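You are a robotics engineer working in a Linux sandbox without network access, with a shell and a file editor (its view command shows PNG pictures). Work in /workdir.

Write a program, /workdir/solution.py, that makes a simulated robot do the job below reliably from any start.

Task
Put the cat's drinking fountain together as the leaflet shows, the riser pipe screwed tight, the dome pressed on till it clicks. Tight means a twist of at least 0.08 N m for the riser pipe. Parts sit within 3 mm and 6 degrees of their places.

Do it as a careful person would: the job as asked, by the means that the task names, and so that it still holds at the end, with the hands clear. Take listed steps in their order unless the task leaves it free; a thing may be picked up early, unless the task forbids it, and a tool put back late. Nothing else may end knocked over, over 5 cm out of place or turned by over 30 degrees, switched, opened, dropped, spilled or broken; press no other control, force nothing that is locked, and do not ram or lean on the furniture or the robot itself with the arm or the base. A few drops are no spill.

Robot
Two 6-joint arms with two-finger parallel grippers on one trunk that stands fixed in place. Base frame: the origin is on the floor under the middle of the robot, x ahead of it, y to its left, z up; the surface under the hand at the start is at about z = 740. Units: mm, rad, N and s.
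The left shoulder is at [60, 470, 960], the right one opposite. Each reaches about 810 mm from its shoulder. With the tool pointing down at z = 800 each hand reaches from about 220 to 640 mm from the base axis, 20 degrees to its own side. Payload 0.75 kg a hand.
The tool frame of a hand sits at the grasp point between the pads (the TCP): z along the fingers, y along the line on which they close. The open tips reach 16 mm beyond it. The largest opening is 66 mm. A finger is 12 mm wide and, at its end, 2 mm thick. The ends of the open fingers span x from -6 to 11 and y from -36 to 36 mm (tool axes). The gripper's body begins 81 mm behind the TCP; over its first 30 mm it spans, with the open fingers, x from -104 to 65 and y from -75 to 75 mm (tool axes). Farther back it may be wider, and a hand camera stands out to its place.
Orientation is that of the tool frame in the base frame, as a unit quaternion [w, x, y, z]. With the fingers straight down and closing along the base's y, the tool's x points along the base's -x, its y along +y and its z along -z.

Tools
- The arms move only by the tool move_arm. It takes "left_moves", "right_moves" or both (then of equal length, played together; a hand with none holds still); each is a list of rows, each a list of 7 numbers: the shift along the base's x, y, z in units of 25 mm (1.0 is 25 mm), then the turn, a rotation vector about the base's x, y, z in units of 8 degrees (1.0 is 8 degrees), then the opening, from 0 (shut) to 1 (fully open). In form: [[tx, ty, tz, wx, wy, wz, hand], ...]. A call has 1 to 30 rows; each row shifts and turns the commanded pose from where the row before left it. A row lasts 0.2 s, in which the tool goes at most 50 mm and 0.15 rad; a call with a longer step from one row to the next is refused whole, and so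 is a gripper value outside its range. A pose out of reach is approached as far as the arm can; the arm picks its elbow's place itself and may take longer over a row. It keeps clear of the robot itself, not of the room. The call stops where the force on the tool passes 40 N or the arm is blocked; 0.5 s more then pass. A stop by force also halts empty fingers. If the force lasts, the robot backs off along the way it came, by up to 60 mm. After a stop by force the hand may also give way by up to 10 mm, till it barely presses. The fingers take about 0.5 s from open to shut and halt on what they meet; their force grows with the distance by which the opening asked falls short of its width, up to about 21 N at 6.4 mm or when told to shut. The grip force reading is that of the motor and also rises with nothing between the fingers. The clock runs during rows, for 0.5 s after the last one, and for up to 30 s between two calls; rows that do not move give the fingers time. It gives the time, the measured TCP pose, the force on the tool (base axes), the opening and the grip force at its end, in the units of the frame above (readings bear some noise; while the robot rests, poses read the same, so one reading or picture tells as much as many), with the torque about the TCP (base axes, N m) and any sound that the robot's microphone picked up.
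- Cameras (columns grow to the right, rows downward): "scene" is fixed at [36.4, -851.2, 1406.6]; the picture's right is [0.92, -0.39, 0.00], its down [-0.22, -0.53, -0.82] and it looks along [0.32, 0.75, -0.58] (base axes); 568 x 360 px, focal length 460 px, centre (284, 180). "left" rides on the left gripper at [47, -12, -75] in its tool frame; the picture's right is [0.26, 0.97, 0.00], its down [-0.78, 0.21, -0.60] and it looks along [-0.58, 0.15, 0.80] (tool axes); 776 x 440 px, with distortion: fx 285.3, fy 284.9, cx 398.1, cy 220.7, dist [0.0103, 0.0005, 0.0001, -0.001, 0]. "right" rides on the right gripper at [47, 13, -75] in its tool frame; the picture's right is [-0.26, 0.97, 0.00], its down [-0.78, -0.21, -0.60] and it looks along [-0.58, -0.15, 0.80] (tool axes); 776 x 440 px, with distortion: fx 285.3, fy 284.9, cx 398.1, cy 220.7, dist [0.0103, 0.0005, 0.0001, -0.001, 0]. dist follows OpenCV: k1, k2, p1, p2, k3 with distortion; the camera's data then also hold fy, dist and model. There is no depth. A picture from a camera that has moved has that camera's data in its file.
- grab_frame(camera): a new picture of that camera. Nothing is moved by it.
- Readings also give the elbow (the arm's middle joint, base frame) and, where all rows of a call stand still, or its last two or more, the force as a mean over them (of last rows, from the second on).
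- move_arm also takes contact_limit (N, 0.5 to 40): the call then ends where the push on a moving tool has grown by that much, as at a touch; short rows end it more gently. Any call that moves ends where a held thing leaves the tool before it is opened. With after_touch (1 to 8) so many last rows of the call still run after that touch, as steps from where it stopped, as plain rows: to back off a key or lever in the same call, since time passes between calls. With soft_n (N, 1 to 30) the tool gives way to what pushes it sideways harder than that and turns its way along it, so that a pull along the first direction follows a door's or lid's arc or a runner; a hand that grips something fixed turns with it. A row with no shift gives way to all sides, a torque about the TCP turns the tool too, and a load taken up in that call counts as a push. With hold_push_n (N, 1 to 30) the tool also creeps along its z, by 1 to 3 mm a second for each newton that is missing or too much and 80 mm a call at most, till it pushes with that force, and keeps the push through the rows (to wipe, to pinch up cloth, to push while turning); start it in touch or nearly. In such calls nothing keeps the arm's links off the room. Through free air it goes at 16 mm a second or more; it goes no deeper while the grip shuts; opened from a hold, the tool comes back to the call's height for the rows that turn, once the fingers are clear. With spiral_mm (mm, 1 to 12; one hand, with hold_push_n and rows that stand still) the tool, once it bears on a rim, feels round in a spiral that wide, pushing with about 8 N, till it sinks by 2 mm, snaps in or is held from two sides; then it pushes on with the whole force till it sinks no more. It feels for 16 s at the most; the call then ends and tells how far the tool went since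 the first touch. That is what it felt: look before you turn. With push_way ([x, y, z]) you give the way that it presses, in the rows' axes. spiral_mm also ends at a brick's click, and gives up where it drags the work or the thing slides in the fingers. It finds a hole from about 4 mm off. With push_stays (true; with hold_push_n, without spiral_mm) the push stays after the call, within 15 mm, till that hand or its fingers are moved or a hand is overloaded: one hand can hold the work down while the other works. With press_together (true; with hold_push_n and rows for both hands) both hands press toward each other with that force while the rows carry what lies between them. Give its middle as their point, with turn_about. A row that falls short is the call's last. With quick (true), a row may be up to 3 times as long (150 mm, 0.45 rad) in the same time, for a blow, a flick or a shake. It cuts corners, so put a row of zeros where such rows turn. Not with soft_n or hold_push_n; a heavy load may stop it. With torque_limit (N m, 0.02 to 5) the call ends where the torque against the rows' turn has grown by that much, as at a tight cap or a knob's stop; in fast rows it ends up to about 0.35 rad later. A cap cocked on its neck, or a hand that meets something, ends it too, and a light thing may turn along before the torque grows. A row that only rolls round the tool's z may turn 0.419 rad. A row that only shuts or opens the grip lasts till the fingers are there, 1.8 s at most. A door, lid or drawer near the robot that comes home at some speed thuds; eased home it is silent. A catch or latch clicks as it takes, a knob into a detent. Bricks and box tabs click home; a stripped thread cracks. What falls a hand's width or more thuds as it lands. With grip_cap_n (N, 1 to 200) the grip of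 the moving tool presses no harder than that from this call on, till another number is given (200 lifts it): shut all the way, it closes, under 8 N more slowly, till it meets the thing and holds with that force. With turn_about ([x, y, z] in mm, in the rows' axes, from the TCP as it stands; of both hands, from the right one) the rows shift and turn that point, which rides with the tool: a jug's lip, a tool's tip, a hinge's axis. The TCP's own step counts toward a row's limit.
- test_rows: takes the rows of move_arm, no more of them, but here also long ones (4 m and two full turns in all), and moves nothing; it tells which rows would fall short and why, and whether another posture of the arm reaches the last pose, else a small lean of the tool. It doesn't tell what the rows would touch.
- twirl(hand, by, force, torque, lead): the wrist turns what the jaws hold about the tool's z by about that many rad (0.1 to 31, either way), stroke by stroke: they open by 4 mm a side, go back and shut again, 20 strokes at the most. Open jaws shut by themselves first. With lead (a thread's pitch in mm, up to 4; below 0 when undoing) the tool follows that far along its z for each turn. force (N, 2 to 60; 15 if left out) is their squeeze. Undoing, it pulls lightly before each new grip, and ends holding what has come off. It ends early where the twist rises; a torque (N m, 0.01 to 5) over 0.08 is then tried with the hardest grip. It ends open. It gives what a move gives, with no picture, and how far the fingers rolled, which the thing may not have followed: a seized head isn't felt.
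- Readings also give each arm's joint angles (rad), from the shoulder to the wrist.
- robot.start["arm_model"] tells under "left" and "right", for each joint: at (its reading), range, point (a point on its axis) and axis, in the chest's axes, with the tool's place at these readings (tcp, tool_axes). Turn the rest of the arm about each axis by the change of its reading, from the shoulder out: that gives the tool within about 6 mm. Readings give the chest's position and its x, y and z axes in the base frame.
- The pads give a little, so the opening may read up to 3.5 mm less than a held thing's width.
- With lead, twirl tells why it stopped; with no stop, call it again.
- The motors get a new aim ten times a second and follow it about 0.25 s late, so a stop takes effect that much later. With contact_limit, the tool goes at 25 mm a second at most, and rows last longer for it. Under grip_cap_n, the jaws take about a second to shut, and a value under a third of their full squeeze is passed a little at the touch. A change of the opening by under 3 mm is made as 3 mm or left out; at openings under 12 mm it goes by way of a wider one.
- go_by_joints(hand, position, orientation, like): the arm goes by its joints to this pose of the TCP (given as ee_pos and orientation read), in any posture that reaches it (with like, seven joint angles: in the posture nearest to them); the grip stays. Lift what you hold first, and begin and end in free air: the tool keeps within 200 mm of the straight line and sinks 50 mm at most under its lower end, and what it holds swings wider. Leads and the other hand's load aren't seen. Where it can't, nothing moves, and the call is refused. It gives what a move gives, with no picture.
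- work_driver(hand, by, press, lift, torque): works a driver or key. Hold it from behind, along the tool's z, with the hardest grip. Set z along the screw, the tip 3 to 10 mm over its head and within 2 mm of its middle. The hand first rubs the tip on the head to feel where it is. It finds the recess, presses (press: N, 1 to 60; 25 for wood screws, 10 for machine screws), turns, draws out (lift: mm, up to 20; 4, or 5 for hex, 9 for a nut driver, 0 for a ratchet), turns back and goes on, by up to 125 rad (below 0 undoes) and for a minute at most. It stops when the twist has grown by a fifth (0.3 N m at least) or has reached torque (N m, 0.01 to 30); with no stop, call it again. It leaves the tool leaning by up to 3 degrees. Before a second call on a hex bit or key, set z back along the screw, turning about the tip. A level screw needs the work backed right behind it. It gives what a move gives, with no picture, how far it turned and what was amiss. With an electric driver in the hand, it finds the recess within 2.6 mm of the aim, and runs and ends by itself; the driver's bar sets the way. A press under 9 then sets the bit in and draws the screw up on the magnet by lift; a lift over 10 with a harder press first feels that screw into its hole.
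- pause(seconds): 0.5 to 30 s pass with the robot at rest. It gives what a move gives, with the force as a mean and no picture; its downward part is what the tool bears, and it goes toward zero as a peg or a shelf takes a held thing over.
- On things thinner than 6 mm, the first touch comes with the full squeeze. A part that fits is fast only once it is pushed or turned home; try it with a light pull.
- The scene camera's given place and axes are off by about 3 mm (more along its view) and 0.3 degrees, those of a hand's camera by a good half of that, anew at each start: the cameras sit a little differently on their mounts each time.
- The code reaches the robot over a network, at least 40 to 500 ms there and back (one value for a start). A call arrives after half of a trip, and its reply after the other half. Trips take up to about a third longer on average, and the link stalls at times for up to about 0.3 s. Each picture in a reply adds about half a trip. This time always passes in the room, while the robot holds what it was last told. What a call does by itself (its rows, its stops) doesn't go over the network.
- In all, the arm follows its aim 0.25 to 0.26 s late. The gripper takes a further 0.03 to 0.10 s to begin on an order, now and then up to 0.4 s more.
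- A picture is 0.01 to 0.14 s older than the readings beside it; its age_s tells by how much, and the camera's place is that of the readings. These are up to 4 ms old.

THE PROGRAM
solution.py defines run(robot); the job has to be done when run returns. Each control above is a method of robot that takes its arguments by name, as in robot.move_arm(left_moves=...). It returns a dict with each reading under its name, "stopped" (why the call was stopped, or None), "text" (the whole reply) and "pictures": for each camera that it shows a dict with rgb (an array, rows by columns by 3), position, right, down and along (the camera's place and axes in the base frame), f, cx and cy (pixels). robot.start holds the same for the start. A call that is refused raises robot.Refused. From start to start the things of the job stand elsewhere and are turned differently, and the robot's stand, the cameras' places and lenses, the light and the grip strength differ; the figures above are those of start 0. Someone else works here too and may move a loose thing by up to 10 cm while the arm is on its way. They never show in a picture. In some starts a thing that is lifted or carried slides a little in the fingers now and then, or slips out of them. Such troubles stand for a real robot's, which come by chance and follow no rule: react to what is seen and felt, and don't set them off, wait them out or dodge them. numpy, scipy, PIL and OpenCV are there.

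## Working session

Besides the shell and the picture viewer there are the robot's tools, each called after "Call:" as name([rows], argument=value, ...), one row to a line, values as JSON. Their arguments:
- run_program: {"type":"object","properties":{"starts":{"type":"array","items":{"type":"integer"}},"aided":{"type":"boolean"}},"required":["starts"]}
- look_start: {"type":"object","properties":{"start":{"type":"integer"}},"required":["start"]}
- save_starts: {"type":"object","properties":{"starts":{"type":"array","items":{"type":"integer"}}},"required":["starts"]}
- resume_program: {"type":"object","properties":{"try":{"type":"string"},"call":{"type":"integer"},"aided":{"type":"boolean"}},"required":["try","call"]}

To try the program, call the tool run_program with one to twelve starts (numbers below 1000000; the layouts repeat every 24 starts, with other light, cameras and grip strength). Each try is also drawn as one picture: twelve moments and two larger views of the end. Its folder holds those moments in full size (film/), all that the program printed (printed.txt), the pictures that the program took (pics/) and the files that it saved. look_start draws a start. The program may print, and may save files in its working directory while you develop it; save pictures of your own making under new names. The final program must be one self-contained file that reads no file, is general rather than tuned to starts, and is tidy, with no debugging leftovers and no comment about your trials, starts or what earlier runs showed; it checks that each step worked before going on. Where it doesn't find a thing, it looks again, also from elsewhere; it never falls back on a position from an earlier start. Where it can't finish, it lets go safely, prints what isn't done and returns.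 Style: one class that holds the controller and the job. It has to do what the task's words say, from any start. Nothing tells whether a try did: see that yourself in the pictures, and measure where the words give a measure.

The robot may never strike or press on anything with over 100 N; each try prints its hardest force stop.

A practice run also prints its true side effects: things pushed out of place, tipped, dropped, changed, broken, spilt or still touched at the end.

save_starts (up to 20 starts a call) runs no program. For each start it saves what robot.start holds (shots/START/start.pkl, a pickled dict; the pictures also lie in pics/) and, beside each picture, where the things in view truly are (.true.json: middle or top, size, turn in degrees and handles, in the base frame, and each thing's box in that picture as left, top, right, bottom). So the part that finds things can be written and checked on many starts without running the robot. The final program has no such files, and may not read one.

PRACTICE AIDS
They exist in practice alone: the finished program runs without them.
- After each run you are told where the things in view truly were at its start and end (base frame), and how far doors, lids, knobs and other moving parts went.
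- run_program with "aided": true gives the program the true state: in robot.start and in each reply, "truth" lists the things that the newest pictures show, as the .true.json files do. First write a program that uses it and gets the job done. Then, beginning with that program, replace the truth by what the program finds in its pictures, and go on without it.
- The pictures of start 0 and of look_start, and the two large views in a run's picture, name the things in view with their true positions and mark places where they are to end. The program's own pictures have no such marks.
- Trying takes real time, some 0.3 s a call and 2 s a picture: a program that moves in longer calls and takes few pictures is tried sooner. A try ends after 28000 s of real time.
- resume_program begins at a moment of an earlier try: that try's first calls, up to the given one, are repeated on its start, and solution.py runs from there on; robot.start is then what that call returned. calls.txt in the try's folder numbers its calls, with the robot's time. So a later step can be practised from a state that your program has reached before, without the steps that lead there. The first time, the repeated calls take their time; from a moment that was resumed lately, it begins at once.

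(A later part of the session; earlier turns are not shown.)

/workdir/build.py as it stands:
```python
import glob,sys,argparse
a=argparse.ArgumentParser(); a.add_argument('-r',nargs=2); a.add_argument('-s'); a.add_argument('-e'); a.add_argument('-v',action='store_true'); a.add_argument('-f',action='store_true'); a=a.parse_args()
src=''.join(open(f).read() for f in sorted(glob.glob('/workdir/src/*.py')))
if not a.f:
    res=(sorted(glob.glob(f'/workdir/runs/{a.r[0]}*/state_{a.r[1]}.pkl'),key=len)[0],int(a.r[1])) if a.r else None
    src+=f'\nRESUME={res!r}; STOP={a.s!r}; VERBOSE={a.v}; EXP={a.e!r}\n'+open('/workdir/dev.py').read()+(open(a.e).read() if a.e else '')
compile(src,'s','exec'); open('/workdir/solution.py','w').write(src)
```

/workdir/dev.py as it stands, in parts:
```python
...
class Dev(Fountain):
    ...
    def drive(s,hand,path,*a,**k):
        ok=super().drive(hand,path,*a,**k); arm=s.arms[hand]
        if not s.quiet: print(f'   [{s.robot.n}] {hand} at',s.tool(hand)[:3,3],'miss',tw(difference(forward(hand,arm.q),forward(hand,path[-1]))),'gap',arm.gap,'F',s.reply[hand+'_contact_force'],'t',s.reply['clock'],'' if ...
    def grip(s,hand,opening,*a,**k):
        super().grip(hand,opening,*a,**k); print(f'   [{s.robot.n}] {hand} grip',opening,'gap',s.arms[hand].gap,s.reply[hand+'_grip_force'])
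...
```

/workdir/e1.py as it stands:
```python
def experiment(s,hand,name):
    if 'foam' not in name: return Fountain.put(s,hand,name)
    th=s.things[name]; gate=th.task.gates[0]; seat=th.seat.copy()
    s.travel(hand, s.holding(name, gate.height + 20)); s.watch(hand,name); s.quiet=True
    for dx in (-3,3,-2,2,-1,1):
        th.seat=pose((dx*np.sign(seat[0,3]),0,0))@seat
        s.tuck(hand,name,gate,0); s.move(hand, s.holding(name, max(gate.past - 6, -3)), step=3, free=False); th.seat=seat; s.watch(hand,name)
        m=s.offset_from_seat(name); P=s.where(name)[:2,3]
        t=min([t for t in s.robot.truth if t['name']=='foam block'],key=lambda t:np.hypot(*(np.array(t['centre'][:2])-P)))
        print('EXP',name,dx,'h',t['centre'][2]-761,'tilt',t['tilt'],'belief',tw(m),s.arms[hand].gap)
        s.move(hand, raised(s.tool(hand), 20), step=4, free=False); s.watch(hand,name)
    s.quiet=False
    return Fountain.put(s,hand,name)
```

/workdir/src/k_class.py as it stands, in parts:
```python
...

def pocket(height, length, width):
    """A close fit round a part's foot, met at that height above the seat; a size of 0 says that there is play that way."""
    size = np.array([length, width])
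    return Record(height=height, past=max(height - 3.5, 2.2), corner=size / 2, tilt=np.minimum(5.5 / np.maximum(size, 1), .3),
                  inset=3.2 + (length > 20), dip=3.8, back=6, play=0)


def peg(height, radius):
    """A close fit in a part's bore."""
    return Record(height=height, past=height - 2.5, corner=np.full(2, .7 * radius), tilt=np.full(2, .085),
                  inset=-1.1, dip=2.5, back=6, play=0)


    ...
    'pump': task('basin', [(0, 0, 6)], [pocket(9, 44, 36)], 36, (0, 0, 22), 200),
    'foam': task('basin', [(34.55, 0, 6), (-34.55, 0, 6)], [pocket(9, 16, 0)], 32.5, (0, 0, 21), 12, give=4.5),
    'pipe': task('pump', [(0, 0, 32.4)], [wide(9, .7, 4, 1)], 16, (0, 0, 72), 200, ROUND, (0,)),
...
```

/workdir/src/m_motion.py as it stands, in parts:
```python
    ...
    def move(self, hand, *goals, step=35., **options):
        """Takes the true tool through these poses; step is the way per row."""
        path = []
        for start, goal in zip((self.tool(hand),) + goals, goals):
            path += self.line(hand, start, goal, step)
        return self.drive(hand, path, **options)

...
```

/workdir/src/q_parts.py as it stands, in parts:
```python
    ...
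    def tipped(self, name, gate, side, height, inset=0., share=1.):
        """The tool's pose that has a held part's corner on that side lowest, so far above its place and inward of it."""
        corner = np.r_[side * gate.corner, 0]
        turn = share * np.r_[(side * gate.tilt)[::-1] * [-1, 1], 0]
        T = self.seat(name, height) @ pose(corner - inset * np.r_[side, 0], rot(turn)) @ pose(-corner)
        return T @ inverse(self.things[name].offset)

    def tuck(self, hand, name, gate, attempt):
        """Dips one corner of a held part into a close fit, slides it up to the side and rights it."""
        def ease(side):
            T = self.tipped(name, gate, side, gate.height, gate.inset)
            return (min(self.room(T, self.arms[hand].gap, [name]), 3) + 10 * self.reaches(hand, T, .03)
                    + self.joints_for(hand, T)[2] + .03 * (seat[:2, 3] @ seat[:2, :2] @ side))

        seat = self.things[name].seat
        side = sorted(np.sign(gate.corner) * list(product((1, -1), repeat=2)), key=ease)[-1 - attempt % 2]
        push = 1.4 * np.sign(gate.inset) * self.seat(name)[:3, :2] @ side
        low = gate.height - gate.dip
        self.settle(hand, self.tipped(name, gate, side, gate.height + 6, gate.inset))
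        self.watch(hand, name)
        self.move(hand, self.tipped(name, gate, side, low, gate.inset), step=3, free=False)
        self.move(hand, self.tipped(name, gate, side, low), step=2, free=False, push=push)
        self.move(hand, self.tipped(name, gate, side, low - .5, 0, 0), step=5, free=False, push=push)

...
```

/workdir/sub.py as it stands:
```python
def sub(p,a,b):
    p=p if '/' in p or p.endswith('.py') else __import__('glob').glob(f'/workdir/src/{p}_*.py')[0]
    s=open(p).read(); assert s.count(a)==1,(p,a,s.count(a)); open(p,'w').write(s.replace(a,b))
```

```bash
cd /workdir; python - <<'E'
from sub import sub
sub('dev.py', ",'' if ok else 'STOPPED'); return ok", ",'' if ok else 'STOPPED')\n        return ok")
sub('k', '''def pocket(height, length, width):
    """A close fit round a part's foot, met at that height above the seat; a size of 0 says that there is play that way."""
    size = np.array([length, width])
    return Record(height=height, past=max(height - 3.5, 2.2), corner=size / 2, tilt=np.minimum(5.5 / np.maximum(size, 1), .3),
                  inset=3.2 + (length > 20), dip=3.8, back=6, play=0)
''', '''def pocket(height, length, width, inset=4.2, beyond=0.):
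    """A close fit round a part's foot, met at that height above the seat; a size of 0 says that there is play that way."""
    size = np.array([length, width])
    return Record(height=height, past=max(height - 3.5, 2.2), corner=size / 2, tilt=np.minimum(5.5 / np.maximum(size, 1), .21),
                  inset=inset, beyond=beyond, dip=3.8, back=6, play=0)
''')
sub('k', "inset=-1.1, dip=2.5", "inset=-1.1, beyond=0., dip=2.5")
sub('k', "[pocket(9, 16, 0)]", "[pocket(9, 16, 0, 3.2, 1.8)]")
sub('q', "self.move(hand, self.tipped(name, gate, side, low), step=2, free=False, push=push)", "self.move(hand, self.tipped(name, gate, side, low, -gate.beyond), step=2, free=False, push=push)")
sub('q', "self.tipped(name, gate, side, low - .5, 0, 0), step=5", "self.tipped(name, gate, side, low - .5, -gate.beyond / 2, 0), step=5")
E
grep -n "pocket(" src/k_class.py; diff <(cat old/src_038/k_class.py) src/k_class.py | head -60; python build.py -s pipe -e e1.py; cat rep.sh; cat fs.py
```

```text
23:def pocket(height, length, width, inset=4.2, beyond=0.):
48:    'pump': task('basin', [(0, 0, 6)], [pocket(9, 44, 36)], 36, (0, 0, 22), 200),
49:    'foam': task('basin', [(34.55, 0, 6), (-34.55, 0, 6)], [pocket(9, 16, 0, 3.2, 1.8)], 32.5, (0, 0, 21), 12, give=4.5),
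52:    'filter': task('deck', [(55, 0, 4.6), (-55, 0, 4.6)], [pocket(4.2, 45, 90)], 45, (-20, 0, 14), 12,
23,24c23,24
< def pocket(height, length, width):
<     """A close fit round a part's foot, met at that height above the seat."""
---
> def pocket(height, length, width, inset=4.2, beyond=0.):
>     """A close fit round a part's foot, met at that height above the seat; a size of 0 says that there is play that way."""
26,27c26,27
<     return Record(height=height, past=max(height - 2.5, 2.2), corner=size / 2, tilt=np.minimum(5.5 / size, .2),
<                   inset=min(size.min() / 5.5, 4.2), dip=3.8, back=6, play=0)
---
>     return Record(height=height, past=max(height - 3.5, 2.2), corner=size / 2, tilt=np.minimum(5.5 / np.maximum(size, 1), .21),
>                   inset=inset, beyond=beyond, dip=3.8, back=6, play=0)
33c33
<                   inset=-1.1, dip=2.5, back=6, play=0)
---
>                   inset=-1.1, beyond=0., dip=2.5, back=6, play=0)
41c41
< def task(on, seats, gates, width, hold, force, yaws=(0, np.pi), leans=(0, .1, .2, .3, .4, .5, .6, -.1, -.2)):
---
> def task(on, seats, gates, width, hold, force, yaws=(0, np.pi), leans=(0, .1, .2, .3, .4, .5, .6, -.1, -.2), give=0):
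43c43
<     return Record(on=on, seats=seats, gates=gates, width=width, hold=hold, force=force, yaws=yaws, leans=leans)
---
>     return Record(on=on, seats=seats, gates=gates, width=width, hold=hold, force=force, yaws=yaws, leans=leans, give=give)
49c49
<     'foam': task('basin', [(34.55, 0, 6), (-34.55, 0, 6)], [pocket(9, 16, 34)], 32.5, (0, 0, 21), 5),
---
>     'foam': task('basin', [(34.55, 0, 6), (-34.55, 0, 6)], [pocket(9, 16, 0, 3.2, 1.8)], 32.5, (0, 0, 21), 12, give=4.5),
54c54
<     'dish': task('basin', [(0, 0, 56)], [wide(77), peg(66, 8.5), wide(6)], 29.4, (0, 0, 19), 200, ROUND),
---
>     'dish': task('basin', [(0, 0, 56)], [wide(73), peg(61.5, 8.5), wide(6)], 29.4, (0, 0, 19), 200, ROUND),
60a61,65
> def shape_of(name, held=False):
>     kind = name.split()[0]
>     return held and SHAPES.get('held ' + kind) or SHAPES[kind]
> 
> 
69c74
<         self.things = {name: Record(name=name, slot=48 + 6 * k, shape=SHAPES[name.split()[0]], task=TASKS.get(name.split()[0]),
---
>         self.things = {name: Record(name=name, slot=48 + 6 * k, shape=shape_of(name), task=TASKS.get(name.split()[0]),
134c139
<         thing.parent, thing.offset = parent, inverse(base) @ T
---
>         thing.parent, thing.offset, thing.shape = parent, inverse(base) @ T, shape_of(name, parent in HANDS)
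147c152
<         thing.parent, thing.offset, thing.clarity = None, None, 0.
---
>         thing.parent, thing.offset, thing.shape, thing.clarity = None, None, shape_of(name), 0.
# rep.sh RUN : short report of a batch
for d in /workdir/runs/$1_start*; do echo "--- $(basename $d) $(grep -E '^=== ' $d/log.txt | grep -v -E 'press' | sed -E 's/=== (.*) at call ([0-9]+).*/\1:\2/; s/put [a-z]+( [12])?/+/' | tr '\n' ' ')"; grep -E "NOT SEEN|STOPPED|slipped|can't|move_arm|Traceback|Error|Not done|put together" $d/log.txt | grep -v "heard: snap'\]" | cut -c1-170; done
from off import *
import re
for run in sys.argv[1:]:
  for d in sorted(glob.glob(f'/workdir/runs/{run}_*')):
    try: st,log=pickle.load(open(d+'/log.pkl','rb'))
    except: continue
    L=open(d+'/log.txt').read().split('\n'); truth={n:r.get('truth') for n,name,k,r in log if name=='grab_frame'}
    out=[]
    for i,l in enumerate(L):
        if l.strip().startswith('tuck foam'):
            seg=[]
            for m in L[i+1:i+20]:
                seg.append(m)
                if 'off seat' in m: break
            if 'off seat' not in seg[-1]: continue
            n=int(re.search(r'\[(\d+)\]',seg[-2]).group(1)); off=re.search(r'\[([^\]]*)\]',seg[-1]).group(1).split()
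            at=[m for m in seg if ' miss ' in m]; xy=np.array(re.search(r'at \[([^\]]*)\]',at[-1]).group(1).split(),float)
            dz=re.search(r'miss \[([^\]]*)\]',at[-4]).group(1).split()[2]
            t=min([t for t in truth[n] if t['name']=='foam block'],key=lambda t:np.hypot(*(np.array(t['centre'][:2])-xy[:2])))
            out.append(f"{l.split()[2]}.{l.split()[-1]} dz{dz} h{t['centre'][2]-761:.0f}/{float(off[2]):.0f} t{t['tilt']}")
    print(d.split('/')[-1],' | '.join(out[:6]))
```

Call:
run_program(starts=[57,58,60,71,72,73], aided=true)

```text
start 57: the program ran to its end; ended at 568 s after 253 calls; force stops 0; side effects: none; picture: runs/042_start57/film.png
truly, at the start (base frame, mm): fountain basin middle [530.0, -67.0, 771.0], turned -88.0 degrees; water pump middle [485.0, 124.0, 764.0], turned -82.0 degrees; foam block middle [318.0, 170.0, 755.0], turned -120.0 degrees; foam block middle [417.0, 107.0, 759.0], turned -84.0 degrees; filter deck middle [603.0, 207.0, 752.0], turned -90.0 degrees; carbon filter middle [452.0, 300.0, 751.0], turned -93.0 degrees; carbon filter middle [472.0, 232.0, 751.0], turned -97.0 degrees; drinking dish middle [600.0, -373.0, 757.0], turned -90.0 degrees; spacer middle [472.0, -378.0, 755.0], turned 23.0 degrees; cascade saucer middle [448.0, -301.0, 753.0], turned -90.0 degrees; riser pipe middle [423.0, -395.0, 791.0], turned -90.0 degrees; bubbler dome middle [445.0, -465.0, 755.0], turned -90.0 degrees; filter tray middle [535.0, 207.0, 745.0], turned -90.0 degrees; dish tray middle [535.0, -373.0, 749.0], turned -90.0 degrees
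truly, at the end (base frame, mm): fountain basin middle [296.0, 9.0, 771.0], turned -79.0 degrees; water pump middle [295.0, 9.0, 766.0], turned -79.0 degrees; foam block middle [290.0, 43.0, 761.0], turned -79.0 degrees; foam block middle [301.0, -24.0, 761.0], turned -79.0 degrees; filter deck middle [603.0, 207.0, 752.0], turned -90.0 degrees; carbon filter middle [452.0, 300.0, 751.0], turned -93.0 degrees; carbon filter middle [472.0, 232.0, 751.0], turned -97.0 degrees; drinking dish middle [600.0, -373.0, 757.0], turned -90.0 degrees; spacer middle [472.0, -378.0, 755.0], turned 23.0 degrees; cascade saucer middle [448.0, -301.0, 753.0], turned -90.0 degrees; riser pipe middle [423.0, -395.0, 791.0], turned -90.0 degrees; bubbler dome middle [445.0, -465.0, 755.0], turned -90.0 degrees; filter tray middle [535.0, 207.0, 745.0], turned -90.0 degrees; dish tray middle [535.0, -373.0, 749.0], turned -90.0 degrees
done up to ['foam 2']

start 58: the program ran to its end; ended at 446 s after 249 calls; force stops 0; side effects: none; picture: runs/042_start58/film.png
truly, at the start (base frame, mm): fountain basin middle [559.0, -69.0, 771.0], turned 107.0 degrees; water pump middle [485.0, 124.0, 764.0], turned -82.0 degrees; foam block middle [280.0, 159.0, 755.0], turned 71.0 degrees; foam block middle [417.0, 107.0, 759.0], turned -84.0 degrees; filter deck middle [603.0, 207.0, 752.0], turned -90.0 degrees; carbon filter middle [452.0, 300.0, 751.0], turned -93.0 degrees; carbon filter middle [452.0, 223.0, 751.0], turned -87.0 degrees; drinking dish middle [600.0, -373.0, 757.0], turned -90.0 degrees; spacer middle [481.0, -391.0, 755.0], turned 57.0 degrees; cascade saucer middle [448.0, -301.0, 753.0], turned -90.0 degrees; riser pipe middle [423.0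, -395.0, 791.0], turned -90.0 degrees; bubbler dome middle [445.0, -465.0, 755.0], turned -90.0 degrees; filter tray middle [535.0, 207.0, 745.0], turned -90.0 degrees; dish tray middle [535.0, -373.0, 749.0], turned -90.0 degrees
truly, at the end (base frame, mm): fountain basin middle [319.0, -8.0, 771.0], turned 140.0 degrees; water pump middle [320.0, -8.0, 766.0], turned -40.0 degrees; foam block middle [293.0, 13.0, 761.0], turned -40.0 degrees; foam block middle [346.0, -31.0, 761.0], turned -39.0 degrees; filter deck middle [603.0, 207.0, 752.0], turned -90.0 degrees; carbon filter middle [452.0, 300.0, 751.0], turned -93.0 degrees; carbon filter middle [452.0, 223.0, 751.0], turned -87.0 degrees; drinking dish middle [600.0, -373.0, 757.0], turned -90.0 degrees; spacer middle [481.0, -391.0, 755.0], turned 57.0 degrees; cascade saucer middle [448.0, -301.0, 753.0], turned -90.0 degrees; riser pipe middle [423.0, -395.0, 791.0], turned -90.0 degrees; bubbler dome middle [445.0, -465.0, 755.0], turned -90.0 degrees; filter tray middle [535.0, 207.0, 745.0], turned -90.0 degrees; dish tray middle [535.0, -373.0, 749.0], turned -90.0 degrees
done up to ['foam 2']

start 60: the program ran to its end; ended at 462 s after 230 calls; force stops 0; side effects: none; picture: runs/042_start60/film.png
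truly, at the start (base frame, mm): fountain basin middle [590.0, -81.0, 771.0], turned -112.0 degrees; water pump middle [535.0, 124.0, 764.0], turned -82.0 degrees; foam block middle [404.0, 217.0, 755.0], turned -176.0 degrees; foam block middle [467.0, 107.0, 759.0], turned -84.0 degrees; filter deck middle [653.0, 207.0, 752.0], turned -90.0 degrees; carbon filter middle [502.0, 300.0, 751.0], turned -93.0 degrees; carbon filter middle [502.0, 223.0, 751.0], turned -87.0 degrees; drinking dish middle [650.0, -373.0, 757.0], turned -90.0 degrees; spacer middle [533.0, -403.0, 755.0], turned -90.0 degrees; cascade saucer middle [498.0, -301.0, 753.0], turned -90.0 degrees; riser pipe middle [473.0, -395.0, 791.0], turned -90.0 degrees; bubbler dome middle [495.0, -465.0, 755.0], turned -90.0 degrees; filter tray middle [585.0, 207.0, 745.0], turned -90.0 degrees; dish tray middle [585.0, -373.0, 749.0], turned -90.0 degrees
truly, at the end (base frame, mm): fountain basin middle [318.0, -3.0, 771.0], turned -112.0 degrees; water pump middle [318.0, -4.0, 766.0], turned -112.0 degrees; foam block middle [331.0, 28.0, 761.0], turned -112.0 degrees; filter deck middle [653.0, 207.0, 752.0], turned -90.0 degrees; carbon filter middle [502.0, 300.0, 751.0], turned -93.0 degrees; carbon filter middle [502.0, 223.0, 751.0], turned -87.0 degrees; drinking dish middle [650.0, -373.0, 757.0], turned -90.0 degrees; spacer middle [533.0, -403.0, 755.0], turned -90.0 degrees; cascade saucer middle [498.0, -301.0, 753.0], turned -90.0 degrees; riser pipe middle [473.0, -395.0, 791.0], turned -90.0 degrees; bubbler dome middle [495.0, -465.0, 755.0], turned -90.0 degrees; filter tray middle [585.0, 207.0, 745.0], turned -90.0 degrees; dish tray middle [585.0, -373.0, 749.0], turned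 -90.0 degrees
done up to ['foam 2']

start 71: the program ran to its end; ended at 471 s after 242 calls; force stops 0; side effects: none; picture: runs/042_start71/film.png
truly, at the start (base frame, mm): fountain basin middle [528.0, 27.0, 771.0], turned 103.0 degrees; water pump middle [485.0, 224.0, 764.0], turned -82.0 degrees; foam block middle [323.0, 281.0, 755.0], turned -37.0 degrees; foam block middle [417.0, 207.0, 759.0], turned -84.0 degrees; filter deck middle [603.0, 307.0, 752.0], turned -90.0 degrees; carbon filter middle [452.0, 400.0, 751.0], turned -93.0 degrees; carbon filter middle [452.0, 323.0, 751.0], turned -87.0 degrees; drinking dish middle [607.0, -283.0, 757.0], turned -89.0 degrees; spacer middle [484.0, -283.0, 755.0], turned -178.0 degrees; cascade saucer middle [454.0, -214.0, 753.0], turned -89.0 degrees; riser pipe middle [430.0, -308.0, 791.0], turned -89.0 degrees; bubbler dome middle [453.0, -378.0, 755.0], turned -89.0 degrees; dish tray middle [542.0, -284.0, 749.0], turned -89.0 degrees; filter tray middle [535.0, 307.0, 745.0], turned -90.0 degrees
truly, at the end (base frame, mm): fountain basin middle [320.0, 3.0, 771.0], turned 95.0 degrees; water pump middle [320.0, 2.0, 766.0], turned -85.0 degrees; foam block middle [324.0, -31.0, 761.0], turned -85.0 degrees; foam block middle [318.0, 36.0, 761.0], turned 95.0 degrees; filter deck middle [603.0, 307.0, 752.0], turned -90.0 degrees; carbon filter middle [452.0, 400.0, 751.0], turned -93.0 degrees; carbon filter middle [452.0, 323.0, 751.0], turned -87.0 degrees; drinking dish middle [607.0, -283.0, 757.0], turned -89.0 degrees; spacer middle [484.0, -283.0, 755.0], turned -178.0 degrees; cascade saucer middle [454.0, -214.0, 753.0], turned -89.0 degrees; riser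 pipe middle [430.0, -308.0, 791.0], turned -89.0 degrees; bubbler dome middle [453.0, -378.0, 755.0], turned -89.0 degrees; filter tray middle [535.0, 307.0, 745.0], turned -90.0 degrees; dish tray middle [542.0, -284.0, 749.0], turned -89.0 degrees
done up to ['foam 2']

start 72: the program ran to its end; ended at 447 s after 252 calls; force stops 0; side effects: none; picture: runs/042_start72/film.png
truly, at the start (base frame, mm): fountain basin middle [585.0, -87.0, 771.0], turned 80.0 degrees; water pump middle [485.0, 124.0, 764.0], turned -82.0 degrees; foam block middle [426.0, 218.0, 759.0], turned 63.0 degrees; foam block middle [417.0, 107.0, 759.0], turned -84.0 degrees; filter deck middle [603.0, 207.0, 752.0], turned -90.0 degrees; carbon filter middle [452.0, 300.0, 751.0], turned -93.0 degrees; carbon filter middle [273.0, 160.0, 747.0], turned 143.0 degrees; drinking dish middle [600.0, -373.0, 757.0], turned -90.0 degrees; spacer middle [325.0, -378.0, 751.0], turned 77.0 degrees; cascade saucer middle [448.0, -301.0, 753.0], turned -90.0 degrees; riser pipe middle [423.0, -395.0, 791.0], turned -90.0 degrees; bubbler dome middle [445.0, -465.0, 755.0], turned -90.0 degrees; filter tray middle [535.0, 207.0, 745.0], turned -90.0 degrees; dish tray middle [535.0, -373.0, 749.0], turned -90.0 degrees
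truly, at the end (base frame, mm): fountain basin middle [290.0, -29.0, 771.0], turned 80.0 degrees; water pump middle [290.0, -28.0, 766.0], turned -99.0 degrees; foam block middle [296.0, 5.0, 761.0], turned -100.0 degrees; foam block middle [284.0, -63.0, 761.0], turned -99.0 degrees; filter deck middle [603.0, 207.0, 752.0], turned -90.0 degrees; carbon filter middle [273.0, 160.0, 747.0], turned 143.0 degrees; drinking dish middle [600.0, -373.0, 757.0], turned -90.0 degrees; spacer middle [325.0, -378.0, 751.0], turned 77.0 degrees; cascade saucer middle [448.0, -301.0, 753.0], turned -90.0 degrees; riser pipe middle [423.0, -395.0, 791.0], turned -90.0 degrees; bubbler dome middle [445.0, -465.0, 755.0], turned -90.0 degrees; dish tray middle [535.0, -373.0, 749.0], turned -90.0 degrees; filter tray middle [535.0, 207.0, 745.0], turned -90.0 degrees
done up to ['foam 2']

start 73: the program ran to its end; ended at 480 s after 273 calls; force stops 0; side effects: none; picture: runs/042_start73/film.png
truly, at the start (base frame, mm): fountain basin middle [538.0, -28.0, 771.0], turned -173.0 degrees; water pump middle [535.0, 174.0, 764.0], turned -82.0 degrees; foam block middle [323.0, 194.0, 755.0], turned -2.0 degrees; foam block middle [467.0, 157.0, 759.0], turned -84.0 degrees; filter deck middle [653.0, 257.0, 752.0], turned -90.0 degrees; carbon filter middle [502.0, 350.0, 751.0], turned -93.0 degrees; carbon filter middle [502.0, 273.0, 751.0], turned -87.0 degrees; drinking dish middle [660.0, -343.0, 757.0], turned -92.0 degrees; spacer middle [353.0, -323.0, 751.0], turned 94.0 degrees; cascade saucer middle [511.0, -265.0, 753.0], turned -92.0 degrees; riser pipe middle [483.0, -358.0, 791.0], turned -92.0 degrees; bubbler dome middle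 [502.0, -429.0, 755.0], turned -92.0 degrees; filter tray middle [585.0, 257.0, 745.0], turned -90.0 degrees
truly, at the end (base frame, mm): fountain basin middle [325.0, 1.0, 771.0], turned -172.0 degrees; water pump middle [324.0, 0.0, 766.0], turned 8.0 degrees; foam block middle [359.0, 5.0, 761.0], turned 8.0 degrees; filter deck middle [653.0, 257.0, 752.0], turned -90.0 degrees; carbon filter middle [502.0, 350.0, 751.0], turned -93.0 degrees; carbon filter middle [502.0, 273.0, 751.0], turned -87.0 degrees; drinking dish middle [660.0, -343.0, 757.0], turned -92.0 degrees; spacer middle [353.0, -323.0, 751.0], turned 94.0 degrees; cascade saucer middle [511.0, -265.0, 753.0], turned -92.0 degrees; riser pipe middle [483.0, -358.0, 791.0], turned -92.0 degrees; bubbler dome middle [502.0, -429.0, 755.0], turned -92.0 degrees; filter tray middle [585.0, 257.0, 745.0], turned -90.0 degrees; dish tray middle [596.0, -340.0, 749.0], turned -92.0 degrees
done up to ['foam 2']
```

```bash
cd /workdir; for d in runs/042_*; do echo $d; grep -E "^EXP|STOPPED|NOT SEEN|move_arm" $d/log.txt | cut -c1-140; done
```

```text
runs/042_start57
EXP foam 1 -3 h 3.0 tilt 1 belief [ 0.9 -1.6  2.8 -0.4 -0.1 -0.1] 27.4
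EXP foam 1 3 h 0.0 tilt 1 belief [ 2.1 -1.5  0.5  0.6  0.1 -0.1] 27.4
EXP foam 1 -2 h 2.0 tilt 0 belief [ 0.9 -1.7  2.9 -0.5  0.1 -0. ] 27.4
EXP foam 1 2 h 0.0 tilt 1 belief [ 0.5 -1.4  1.1  0.2  0.4  0.1] 27.4
EXP foam 1 -1 h 0.0 tilt 1 belief [ 0.  -1.7  1.2 -0.3  0.2  0. ] 27.4
EXP foam 1 1 h 0.0 tilt 1 belief [ 0.9 -1.4  1.4  0.   0.3  0.1] 27.6
EXP foam 2 -3 h 2.0 tilt 0 belief [0.7 0.4 2.  0.4 0.4 0. ] 27.3
EXP foam 2 3 h 1.0 tilt 1 belief [-0.1  0.4  1.1 -0.8 -0.1  0. ] 27.3
EXP foam 2 -2 h 0.0 tilt 1 belief [ 1.   0.3 -0.3  0.4  0.7  0. ] 27.4
EXP foam 2 2 h 2.0 tilt 2 belief [-0.4  0.3  1.6 -0.4  0.3 -0.2] 27.4
EXP foam 2 -1 h 0.0 tilt 1 belief [ 0.1  0.1 -0.7  0.2  0.7 -0.2] 27.3
EXP foam 2 1 h 1.0 tilt 2 belief [ 0.1  0.2 -0.4 -0.5  0.4 -0.2] 27.3
runs/042_start58
EXP foam 1 -3 h 10.0 tilt 2 belief [-1.5 -2.1 10.3 -0.4  0.  -0.3] 27.1
EXP foam 1 3 h 0.0 tilt 1 belief [-0.1 -1.2  0.6  0.3  0.4 -0.1] 27.1
EXP foam 1 -2 h 9.0 tilt 2 belief [ 0.6 -1.5  9.1 -0.7 -0.4 -0.2] 27.4
EXP foam 1 2 h 0.0 tilt 2 belief [-0.9 -2.1  0.4  0.2  0.2 -0.1] 27.1
EXP foam 1 -1 h 1.0 tilt 2 belief [-0.4 -1.   0.6 -0.4 -0.1 -0.3] 27.1
EXP foam 1 1 h 0.0 tilt 2 belief [ 0.1 -1.2  0.3  0.1  0.  -0.1] 27.1
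EXP foam 2 -3 h 0.0 tilt 1 belief [-1.6 -1.6  0.9  0.3  0.2 -0.3] 27.4
EXP foam 2 3 h 1.0 tilt 6 belief [-3.4  0.8  1.1 -0.1  0.1 -0.4] 27.1
EXP foam 2 -2 h 0.0 tilt 1 belief [-2.  -1.8  1.   0.1  0.1 -0.2] 27.1
EXP foam 2 2 h 0.0 tilt 1 belief [-2.1 -0.1 -0.  -0.4 -0.3 -0.1] 27.1
EXP foam 2 -1 h 2.0 tilt 1 belief [-2.9 -2.3  1.4  0.1  0.1  0.1] 27.1
EXP foam 2 1 h 2.0 tilt 0 belief [-1.4 -0.6  1.8  0.  -0.2  0.1] 27.1
runs/042_start60
EXP foam 1 -3 h 1.0 tilt 2 belief [-0.4  0.1  0.5 -0.5 -0.1  0.1] 27.3
EXP foam 1 3 h 0.0 tilt 1 belief [ 0.9 -1.5  0.3  0.2  0.1  0.3] 27.3
EXP foam 1 -2 h 0.0 tilt 1 belief [-0.2 -0.1  0.4 -0.2  0.3  0. ] 27.3
EXP foam 1 2 h 1.0 tilt 1 belief [ 0.2 -1.2  1.5  0.2  0.1  0.1] 27.3
EXP foam 1 -1 h 0.0 tilt 1 belief [-0.1  0.1  0.9 -0.1  0.1  0.1] 27.3
EXP foam 1 1 h 0.0 tilt 1 belief [-0.4 -0.6  0.7  0.1  0.3  0.2] 27.3
EXP foam 2 -3 h 10.0 tilt 0 belief [ 1.  -4.3 10.1 -0.6 -0.4 -0. ] 27.8
EXP foam 2 3 h 0.0 tilt 1 belief [-0.8  1.5  0.4 -0.4  0.1 -0.1] 27.3
EXP foam 2 -2 h 0.0 tilt 1 belief [ 0.1  0.3  0.   0.3 -0.  -0.1] 27.3
EXP foam 2 2 h 0.0 tilt 0 belief [ 0.7  1.   0.1 -0.3 -0.1  0. ] 27.3
EXP foam 2 -1 h 0.0 tilt 1 belief [ 0.1  0.2 -0.   0.   0.1  0.1] 27.3
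EXP foam 2 1 h 0.0 tilt 1 belief [-0.8  1.   0.1  0.   0.3  0. ] 27.3
runs/042_start71
EXP foam 1 -3 h 0.0 tilt 2 belief [-2.4  0.3  0.3 -0.5  0.2 -0.2] 27.4
EXP foam 1 3 h 0.0 tilt 0 belief [-0.9 -1.1  0.2  0.3  0.1 -0. ] 27.4
EXP foam 1 -2 h 1.0 tilt 1 belief [ 0.5 -0.2  1.2 -0.5 -0.3  0. ] 27.4
EXP foam 1 2 h 0.0 tilt 0 belief [-0.2 -1.4  0.6  0.1 -0.2 -0.1] 27.4
EXP foam 1 -1 h 0.0 tilt 0 belief [ 1.7 -0.7  0.6 -0.4 -0.3  0.1] 27.4
EXP foam 1 1 h 0.0 tilt 1 belief [-0.5 -1.   1.   0.1 -0.  -0. ] 27.4
EXP foam 2 -3 h 0.0 tilt 1 belief [-0.3 -0.8 -0.2  0.4  0.3  0.2] 27.4
EXP foam 2 3 h 1.0 tilt 2 belief [-0.2  0.6  0.4 -0.6 -0.1  0.2] 27.4
EXP foam 2 -2 h 0.0 tilt 1 belief [ 0.5 -0.7 -0.2  0.3  0.2  0.1] 27.4
EXP foam 2 2 h 0.0 tilt 1 belief [-0.1  0.3 -0.5 -0.5 -0.1 -0.2] 27.4
EXP foam 2 -1 h 0.0 tilt 1 belief [ 1.5  0.  -0.4  0.1 -0.1  0. ] 27.4
EXP foam 2 1 h 0.0 tilt 1 belief [-0.   0.2 -0.6 -0.2 -0.1 -0.3] 27.4
runs/042_start72
   [30] move_arm None ["right hand out of reach, approached as far as the arm can: row 1 (row 1: the arm can't take that pose from this post
   [52] NOT SEEN pump
EXP foam 1 -3 h 1.0 tilt 1 belief [ 1.  -0.   1.1 -0.  -0.3  0.3] 26.5
EXP foam 1 3 h 5.0 tilt 1 belief [ 1.   0.9  4.1 -0.9 -0.5 -0. ] 26.5
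EXP foam 1 -2 h 3.0 tilt 2 belief [ 2.3 -0.1  1.6 -0.2 -0.3  0.4] 26.5
EXP foam 1 2 h 5.0 tilt 2 belief [ 1.6  0.8  3.3 -0.7 -0.5  0. ] 26.5
EXP foam 1 -1 h 3.0 tilt 3 belief [-0.8  0.4  1.9 -0.2 -0.1  0.2] 26.5
EXP foam 1 1 h 5.0 tilt 3 belief [-0.6  0.6  3.1 -0.3 -0.2  0.1] 26.5
EXP foam 2 -3 h 4.0 tilt 2 belief [ 1.2 -1.2  3.9 -0.7 -0.1  0.1] 26.8
EXP foam 2 3 h 4.0 tilt 2 belief [ 1.2 -2.1  3.6  0.1 -0.2  0.2] 26.8
EXP foam 2 -2 h 5.0 tilt 4 belief [ 1.7 -1.7  4.8 -0.9 -0.3  0.1] 26.8
EXP foam 2 2 h 4.0 tilt 3 belief [ 0.6 -1.9  3.  -0.2  0.   0.1] 26.8
EXP foam 2 -1 h 10.0 tilt 3 belief [ 0.2 -1.1  9.4 -0.7 -0.1  0.3] 27.0
EXP foam 2 1 h 4.0 tilt 4 belief [ 0.9 -1.3  3.3 -0.3 -0.2  0.1] 26.8
runs/042_start73
EXP foam 1 -3 h 10.0 tilt 1 belief [ 5.1  0.6 10.3 -0.  -0.2  0.3] 26.7
EXP foam 1 3 h 1.0 tilt 0 belief [-0.8 -0.9  0.1 -0.1 -0.3 -0. ] 26.0
EXP foam 1 -2 h 10.0 tilt 0 belief [ 2.4 -1.2 10.1 -0.4 -0.1  0.3] 26.4
EXP foam 1 2 h 0.0 tilt 1 belief [-1.4  0.5 -1.2  0.5 -0.2 -0.1] 26.0
EXP foam 1 -1 h 1.0 tilt 1 belief [-0.7 -1.5 -1.   0.  -0.1 -0.4] 26.0
EXP foam 1 1 h 0.0 tilt 1 belief [-1.1  0.  -1.9  0.3 -0.1  0.2] 26.0
   [176] NOT SEEN foam 1
EXP foam 2 -3 h 9.0 tilt 2 belief [ 9.5  1.2 10.1 -1.  -0.5  0.7] 26.4
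EXP foam 2 3 h 3.0 tilt 1 belief [ 1.3 -2.1  3.3 -0.7  0.1 -0. ] 26.0
EXP foam 2 -2 h 9.0 tilt 2 belief [ 7.1  0.1  8.2 -1.2  0.2  0.6] 26.4
EXP foam 2 2 h 9.0 tilt 4 belief [ 7.7 -0.7  7.3 -0.7 -0.5  0.1] 26.4
EXP foam 2 -1 h 1.0 tilt 4 belief [ 1.4  0.8 -0.6 -0.2 -0.2 -0.3] 26.0
EXP foam 2 1 h 9.0 tilt 3 belief [ 7.3  0.9  7.4 -0.8  0.7  0.5] 26.4
```

```bash
cd /workdir; sed -n '/=== foam 2/,$p' runs/042_start73/log.txt | cut -c1-190 | head -90
```

```text
=== foam 2 at call 181, t 333.1
   plan foam 2 left cost 26 lean 0.0 seat [34.5  0.   6. ] 0.0 room 62.0 4.4
   plan foam 2 left cost 26 lean 0.0 seat [34.5  0.   6. ] 0.0 room 62.0 4.4
   [183] left at [322.5 195.1 816. ] miss [-2.4 -1.3 -1.9 -0.   0.1 -0.1] gap 66.0 F [-0.7, -0.8, 2.3] t 342.1 
   [184] left saw basin:18/1.00 filter 1:21/0.86 filter 2:108/0.93 foam 2:55/1.00 S 8 cam [-0.3  1.   0.6  0.  -0.1 -0. ]
   [185] left at [324.9 194.8 784.9] miss [ 0.1 -1.3 -0.8  0.3  0.2  0. ] gap 49.0 F [-0.4, -0.6, 2.2] t 344.2 
   [186] left saw foam 2:72/1.00 S 3 cam [-0.1  0.1  0.3 -0.  -0.  -0. ]
   [187] left at [325.1 194.5 771.1] miss [ 0.4 -1.8 -0.3  0.3  0.1 -0. ] gap 49.0 F [0.0, -0.5, 2.7] t 346.2 
   [188] left at [324.8 194.7 772.1] miss [ 0.2 -1.4  0.7 -0.2 -0.3 -0.3] gap 49.0 F [4.1, -4.6, -2.7] t 347.6 
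   [189] left at [325.3 196.1 772.1] miss [ 0.7 -0.1  0.6 -0.1 -0.2  0.1] gap 49.0 F [-0.2, 1.2, 1.5] t 349.0 
   [190] left grip 0 gap 26.4 11.3
   [191] left at [328.2 195.1 799.1] miss [ 2.9 -1.2  2.3 -0.1 -0.4  0.1] gap 26.0 F [-0.2, 0.2, -3.9] t 353.3 
   [192] left at [330.4 194.1 830.9] miss [ 2.2 -0.9  1.8 -0.  -0.3  0.3] gap 26.0 F [1.0, 0.3, -4.0] t 355.1 
   [193] left saw filter 2:43/0.93 foam 2:44/0.93 S 2 cam [-0.   0.3  0.1  0.  -0.   0. ]
      truth pump [325.0, 0.0, 766.0] [746.0, 787.0] 8.0 0 err [-1.9  2.6  1.2] 0.2
      truth foam 1 [291.0, -5.0, 761.0] [746.0, 776.0] -172.0 0 err [-3.1  2.   0. ] -0.2
      truth foam 2 [328.0, 191.0, 814.0] [799.0, 829.0] 0.0 0 err [-1.5  2.4  0.5] -0.5
=== put foam 2 at call 193, t 355.1
   [194] left at [363.6   6.3 807.6] miss [ 1.7 -2.   1.3 -0.1 -0.2 -0.2] gap 26.0 F [0.1, -1.6, 2.6] t 360.1 
   [195] left saw basin:90/0.68 foam 2:45/0.89 pump:132/0.95 S 10 cam [ 0.2  0.7 -0.1  0.   0.  -0.1]
    tuck foam 2 9 0
EXP foam 2 -3 h 9.0 tilt 2 belief [ 9.5  1.2 10.1 -1.  -0.5  0.7] 26.4
    tuck foam 2 9 0
EXP foam 2 3 h 3.0 tilt 1 belief [ 1.3 -2.1  3.3 -0.7  0.1 -0. ] 26.0
    tuck foam 2 9 0
EXP foam 2 -2 h 9.0 tilt 2 belief [ 7.1  0.1  8.2 -1.2  0.2  0.6] 26.4
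    tuck foam 2 9 0
EXP foam 2 2 h 9.0 tilt 4 belief [ 7.7 -0.7  7.3 -0.7 -0.5  0.1] 26.4
    tuck foam 2 9 0
EXP foam 2 -1 h 1.0 tilt 4 belief [ 1.4  0.8 -0.6 -0.2 -0.2 -0.3] 26.0
    tuck foam 2 9 0
EXP foam 2 1 h 9.0 tilt 3 belief [ 7.3  0.9  7.4 -0.8  0.7  0.5] 26.4
   [260] left at [359.2   6.5 809.9] miss [ 0.9  0.4  1.1 -0.1 -0.2 -0.2] gap 26.0 F [0.2, -1.7, 3.2] t 462.0 
   [261] left saw basin:87/0.57 foam 2:42/0.95 pump:137/0.98 S 22 cam [ 0.1  0.   0.2  0.  -0.  -0. ]
    tuck foam 2 9 0
   [262] left at [364.3   7.5 796.5] miss [ 0.5  0.5  0.3  0.1 -0.   0.1] gap 26.0 F [-6.7, 9.1, 0.3] t 464.9 
   [263] left saw basin:80/0.60 foam 2:32/0.81 pump:143/0.90 S 6 cam [-0.   0.1  0.1  0.  -0.   0. ]
   [264] left at [365.3   6.2 788.3] miss [ 0.9 -0.7  1.7 -0.1  0.1 -0. ] gap 26.0 F [-4.5, 4.6, 1.0] t 467.4 
   [265] left at [369.6   6.2 788. ] miss [ 0.2 -1.3  1.4 -0.1  0.3 -0.1] gap 26.0 F [-6.5, 6.3, 2.1] t 469.2 
   [266] left at [362.8   6.2 784.9] miss [ 1.7 -0.2 -1.2 -0.2  0.3 -0.1] gap 26.0 F [5.2, -10.9, -2.3] t 471.8 
   [267] left at [361.9   6.7 781.7] miss [ 1.8  0.4  0.8 -0.2  0.1  0. ] gap 26.0 F [3.5, -4.3, -0.5] t 473.3 
   [268] left saw basin:54/0.81 foam 2:18/1.00 pump:180/0.89 S 4 cam [ 0.   0.1 -0.2 -0.   0.  -0. ]
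      foam 2 off seat [ 1.8  0.3  0.1 -0.3  0.   0. ]
   [269] left at [362.    6.8 781. ] miss [ 1.9  0.4  2.5 -0.3 -0.   0. ] gap 26.4 F [-1.8, 2.7, 4.7] t 475.0 
   [270] left grip 39.5 gap 39.1 0.1
   [271] left at [361.9   6.8 821.5] miss [-0.   0.1 -3.1  0.2  0.3  0.2] gap 39.1 F [1.2, -0.4, -5.1] t 478.0 
   [272] left at [362.7   6.3 844.9] miss [ 0.8 -0.5 -1.5 -0.1 -0.1  0. ] gap 66.0 F [1.0, -0.7, -3.6] t 479.4 
   [273] left saw basin:111/0.61 foam 2:33/0.91 pump:97/0.90 S 4 cam [-0.1 -0.1 -0.2 -0.  -0.   0. ]
      foam 2 off seat [ 1.6  0.  -0.3 -0.3 -0.2  0.3]
      truth foam 1 [291.0, -5.0, 761.0] [746.0, 776.0] -172.0 0 err [-4.1  0.8  0.1] -0.2
      truth foam 2 [359.0, 5.0, 761.0] [746.0, 776.0] 8.0 0 err [-1.3  1.9  0. ] 0.1
      truth pipe [483.0, -358.0, 791.0] [744.0, 839.0] -92.0 0 err [-1.3  0.7 -0.1] 80.9
=== pipe at call 273, t 479.4
      truth foam 1 [291.0, -5.0, 761.0] [746.0, 776.0] -172.0 0 err [-4.1  0.8  0.1] -0.2
      truth foam 2 [359.0, 5.0, 761.0] [746.0, 776.0] 8.0 0 err [-1.3  1.9  0. ] 0.1
      truth pipe [483.0, -358.0, 791.0] [744.0, 839.0] -92.0 0 err [-1.3  0.7 -0.1] 80.9
=== end at call 273, t 479.4
[-15.    0.6   3.   45.6   0.4  18.8   0.    1.1  -1.9  -8.8  -0.2   0.   -0.8  -2.    0.3  -2.    2.6  -0.1  -0.   -0.   -0.4  -0.1  -0.3  -0. ] [-3.6 -2.4  6.3  5.6  1.4 -0.2  5.5 15.   7.
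[-4.3  2.7 -6.6 18.5 15.  -3.2  0.  -0.4 -0.1  1.7 -0.   0.   1.1 -0.2  1.8 -3.8  5.1  1.3 -0.   0.   0.  -0.   0.   0. ] [ -2.3 -10.4   8.3   4.7  -2.3  -2.2   6.5  13.6   9.3   1.5   2.2  
```

```bash
cd /workdir; python - <<'E'
from sub import sub
sub('q', "low = gate.height - gate.dip\n", "low, beyond = gate.height - gate.dip, gate.beyond * (1 + attempt / 4)\n")
sub('q', "low, -gate.beyond)", "low, -beyond)")
sub('q', "-gate.beyond / 2", "-beyond / 2")
E
python build.py
```

```text
(no output)
```

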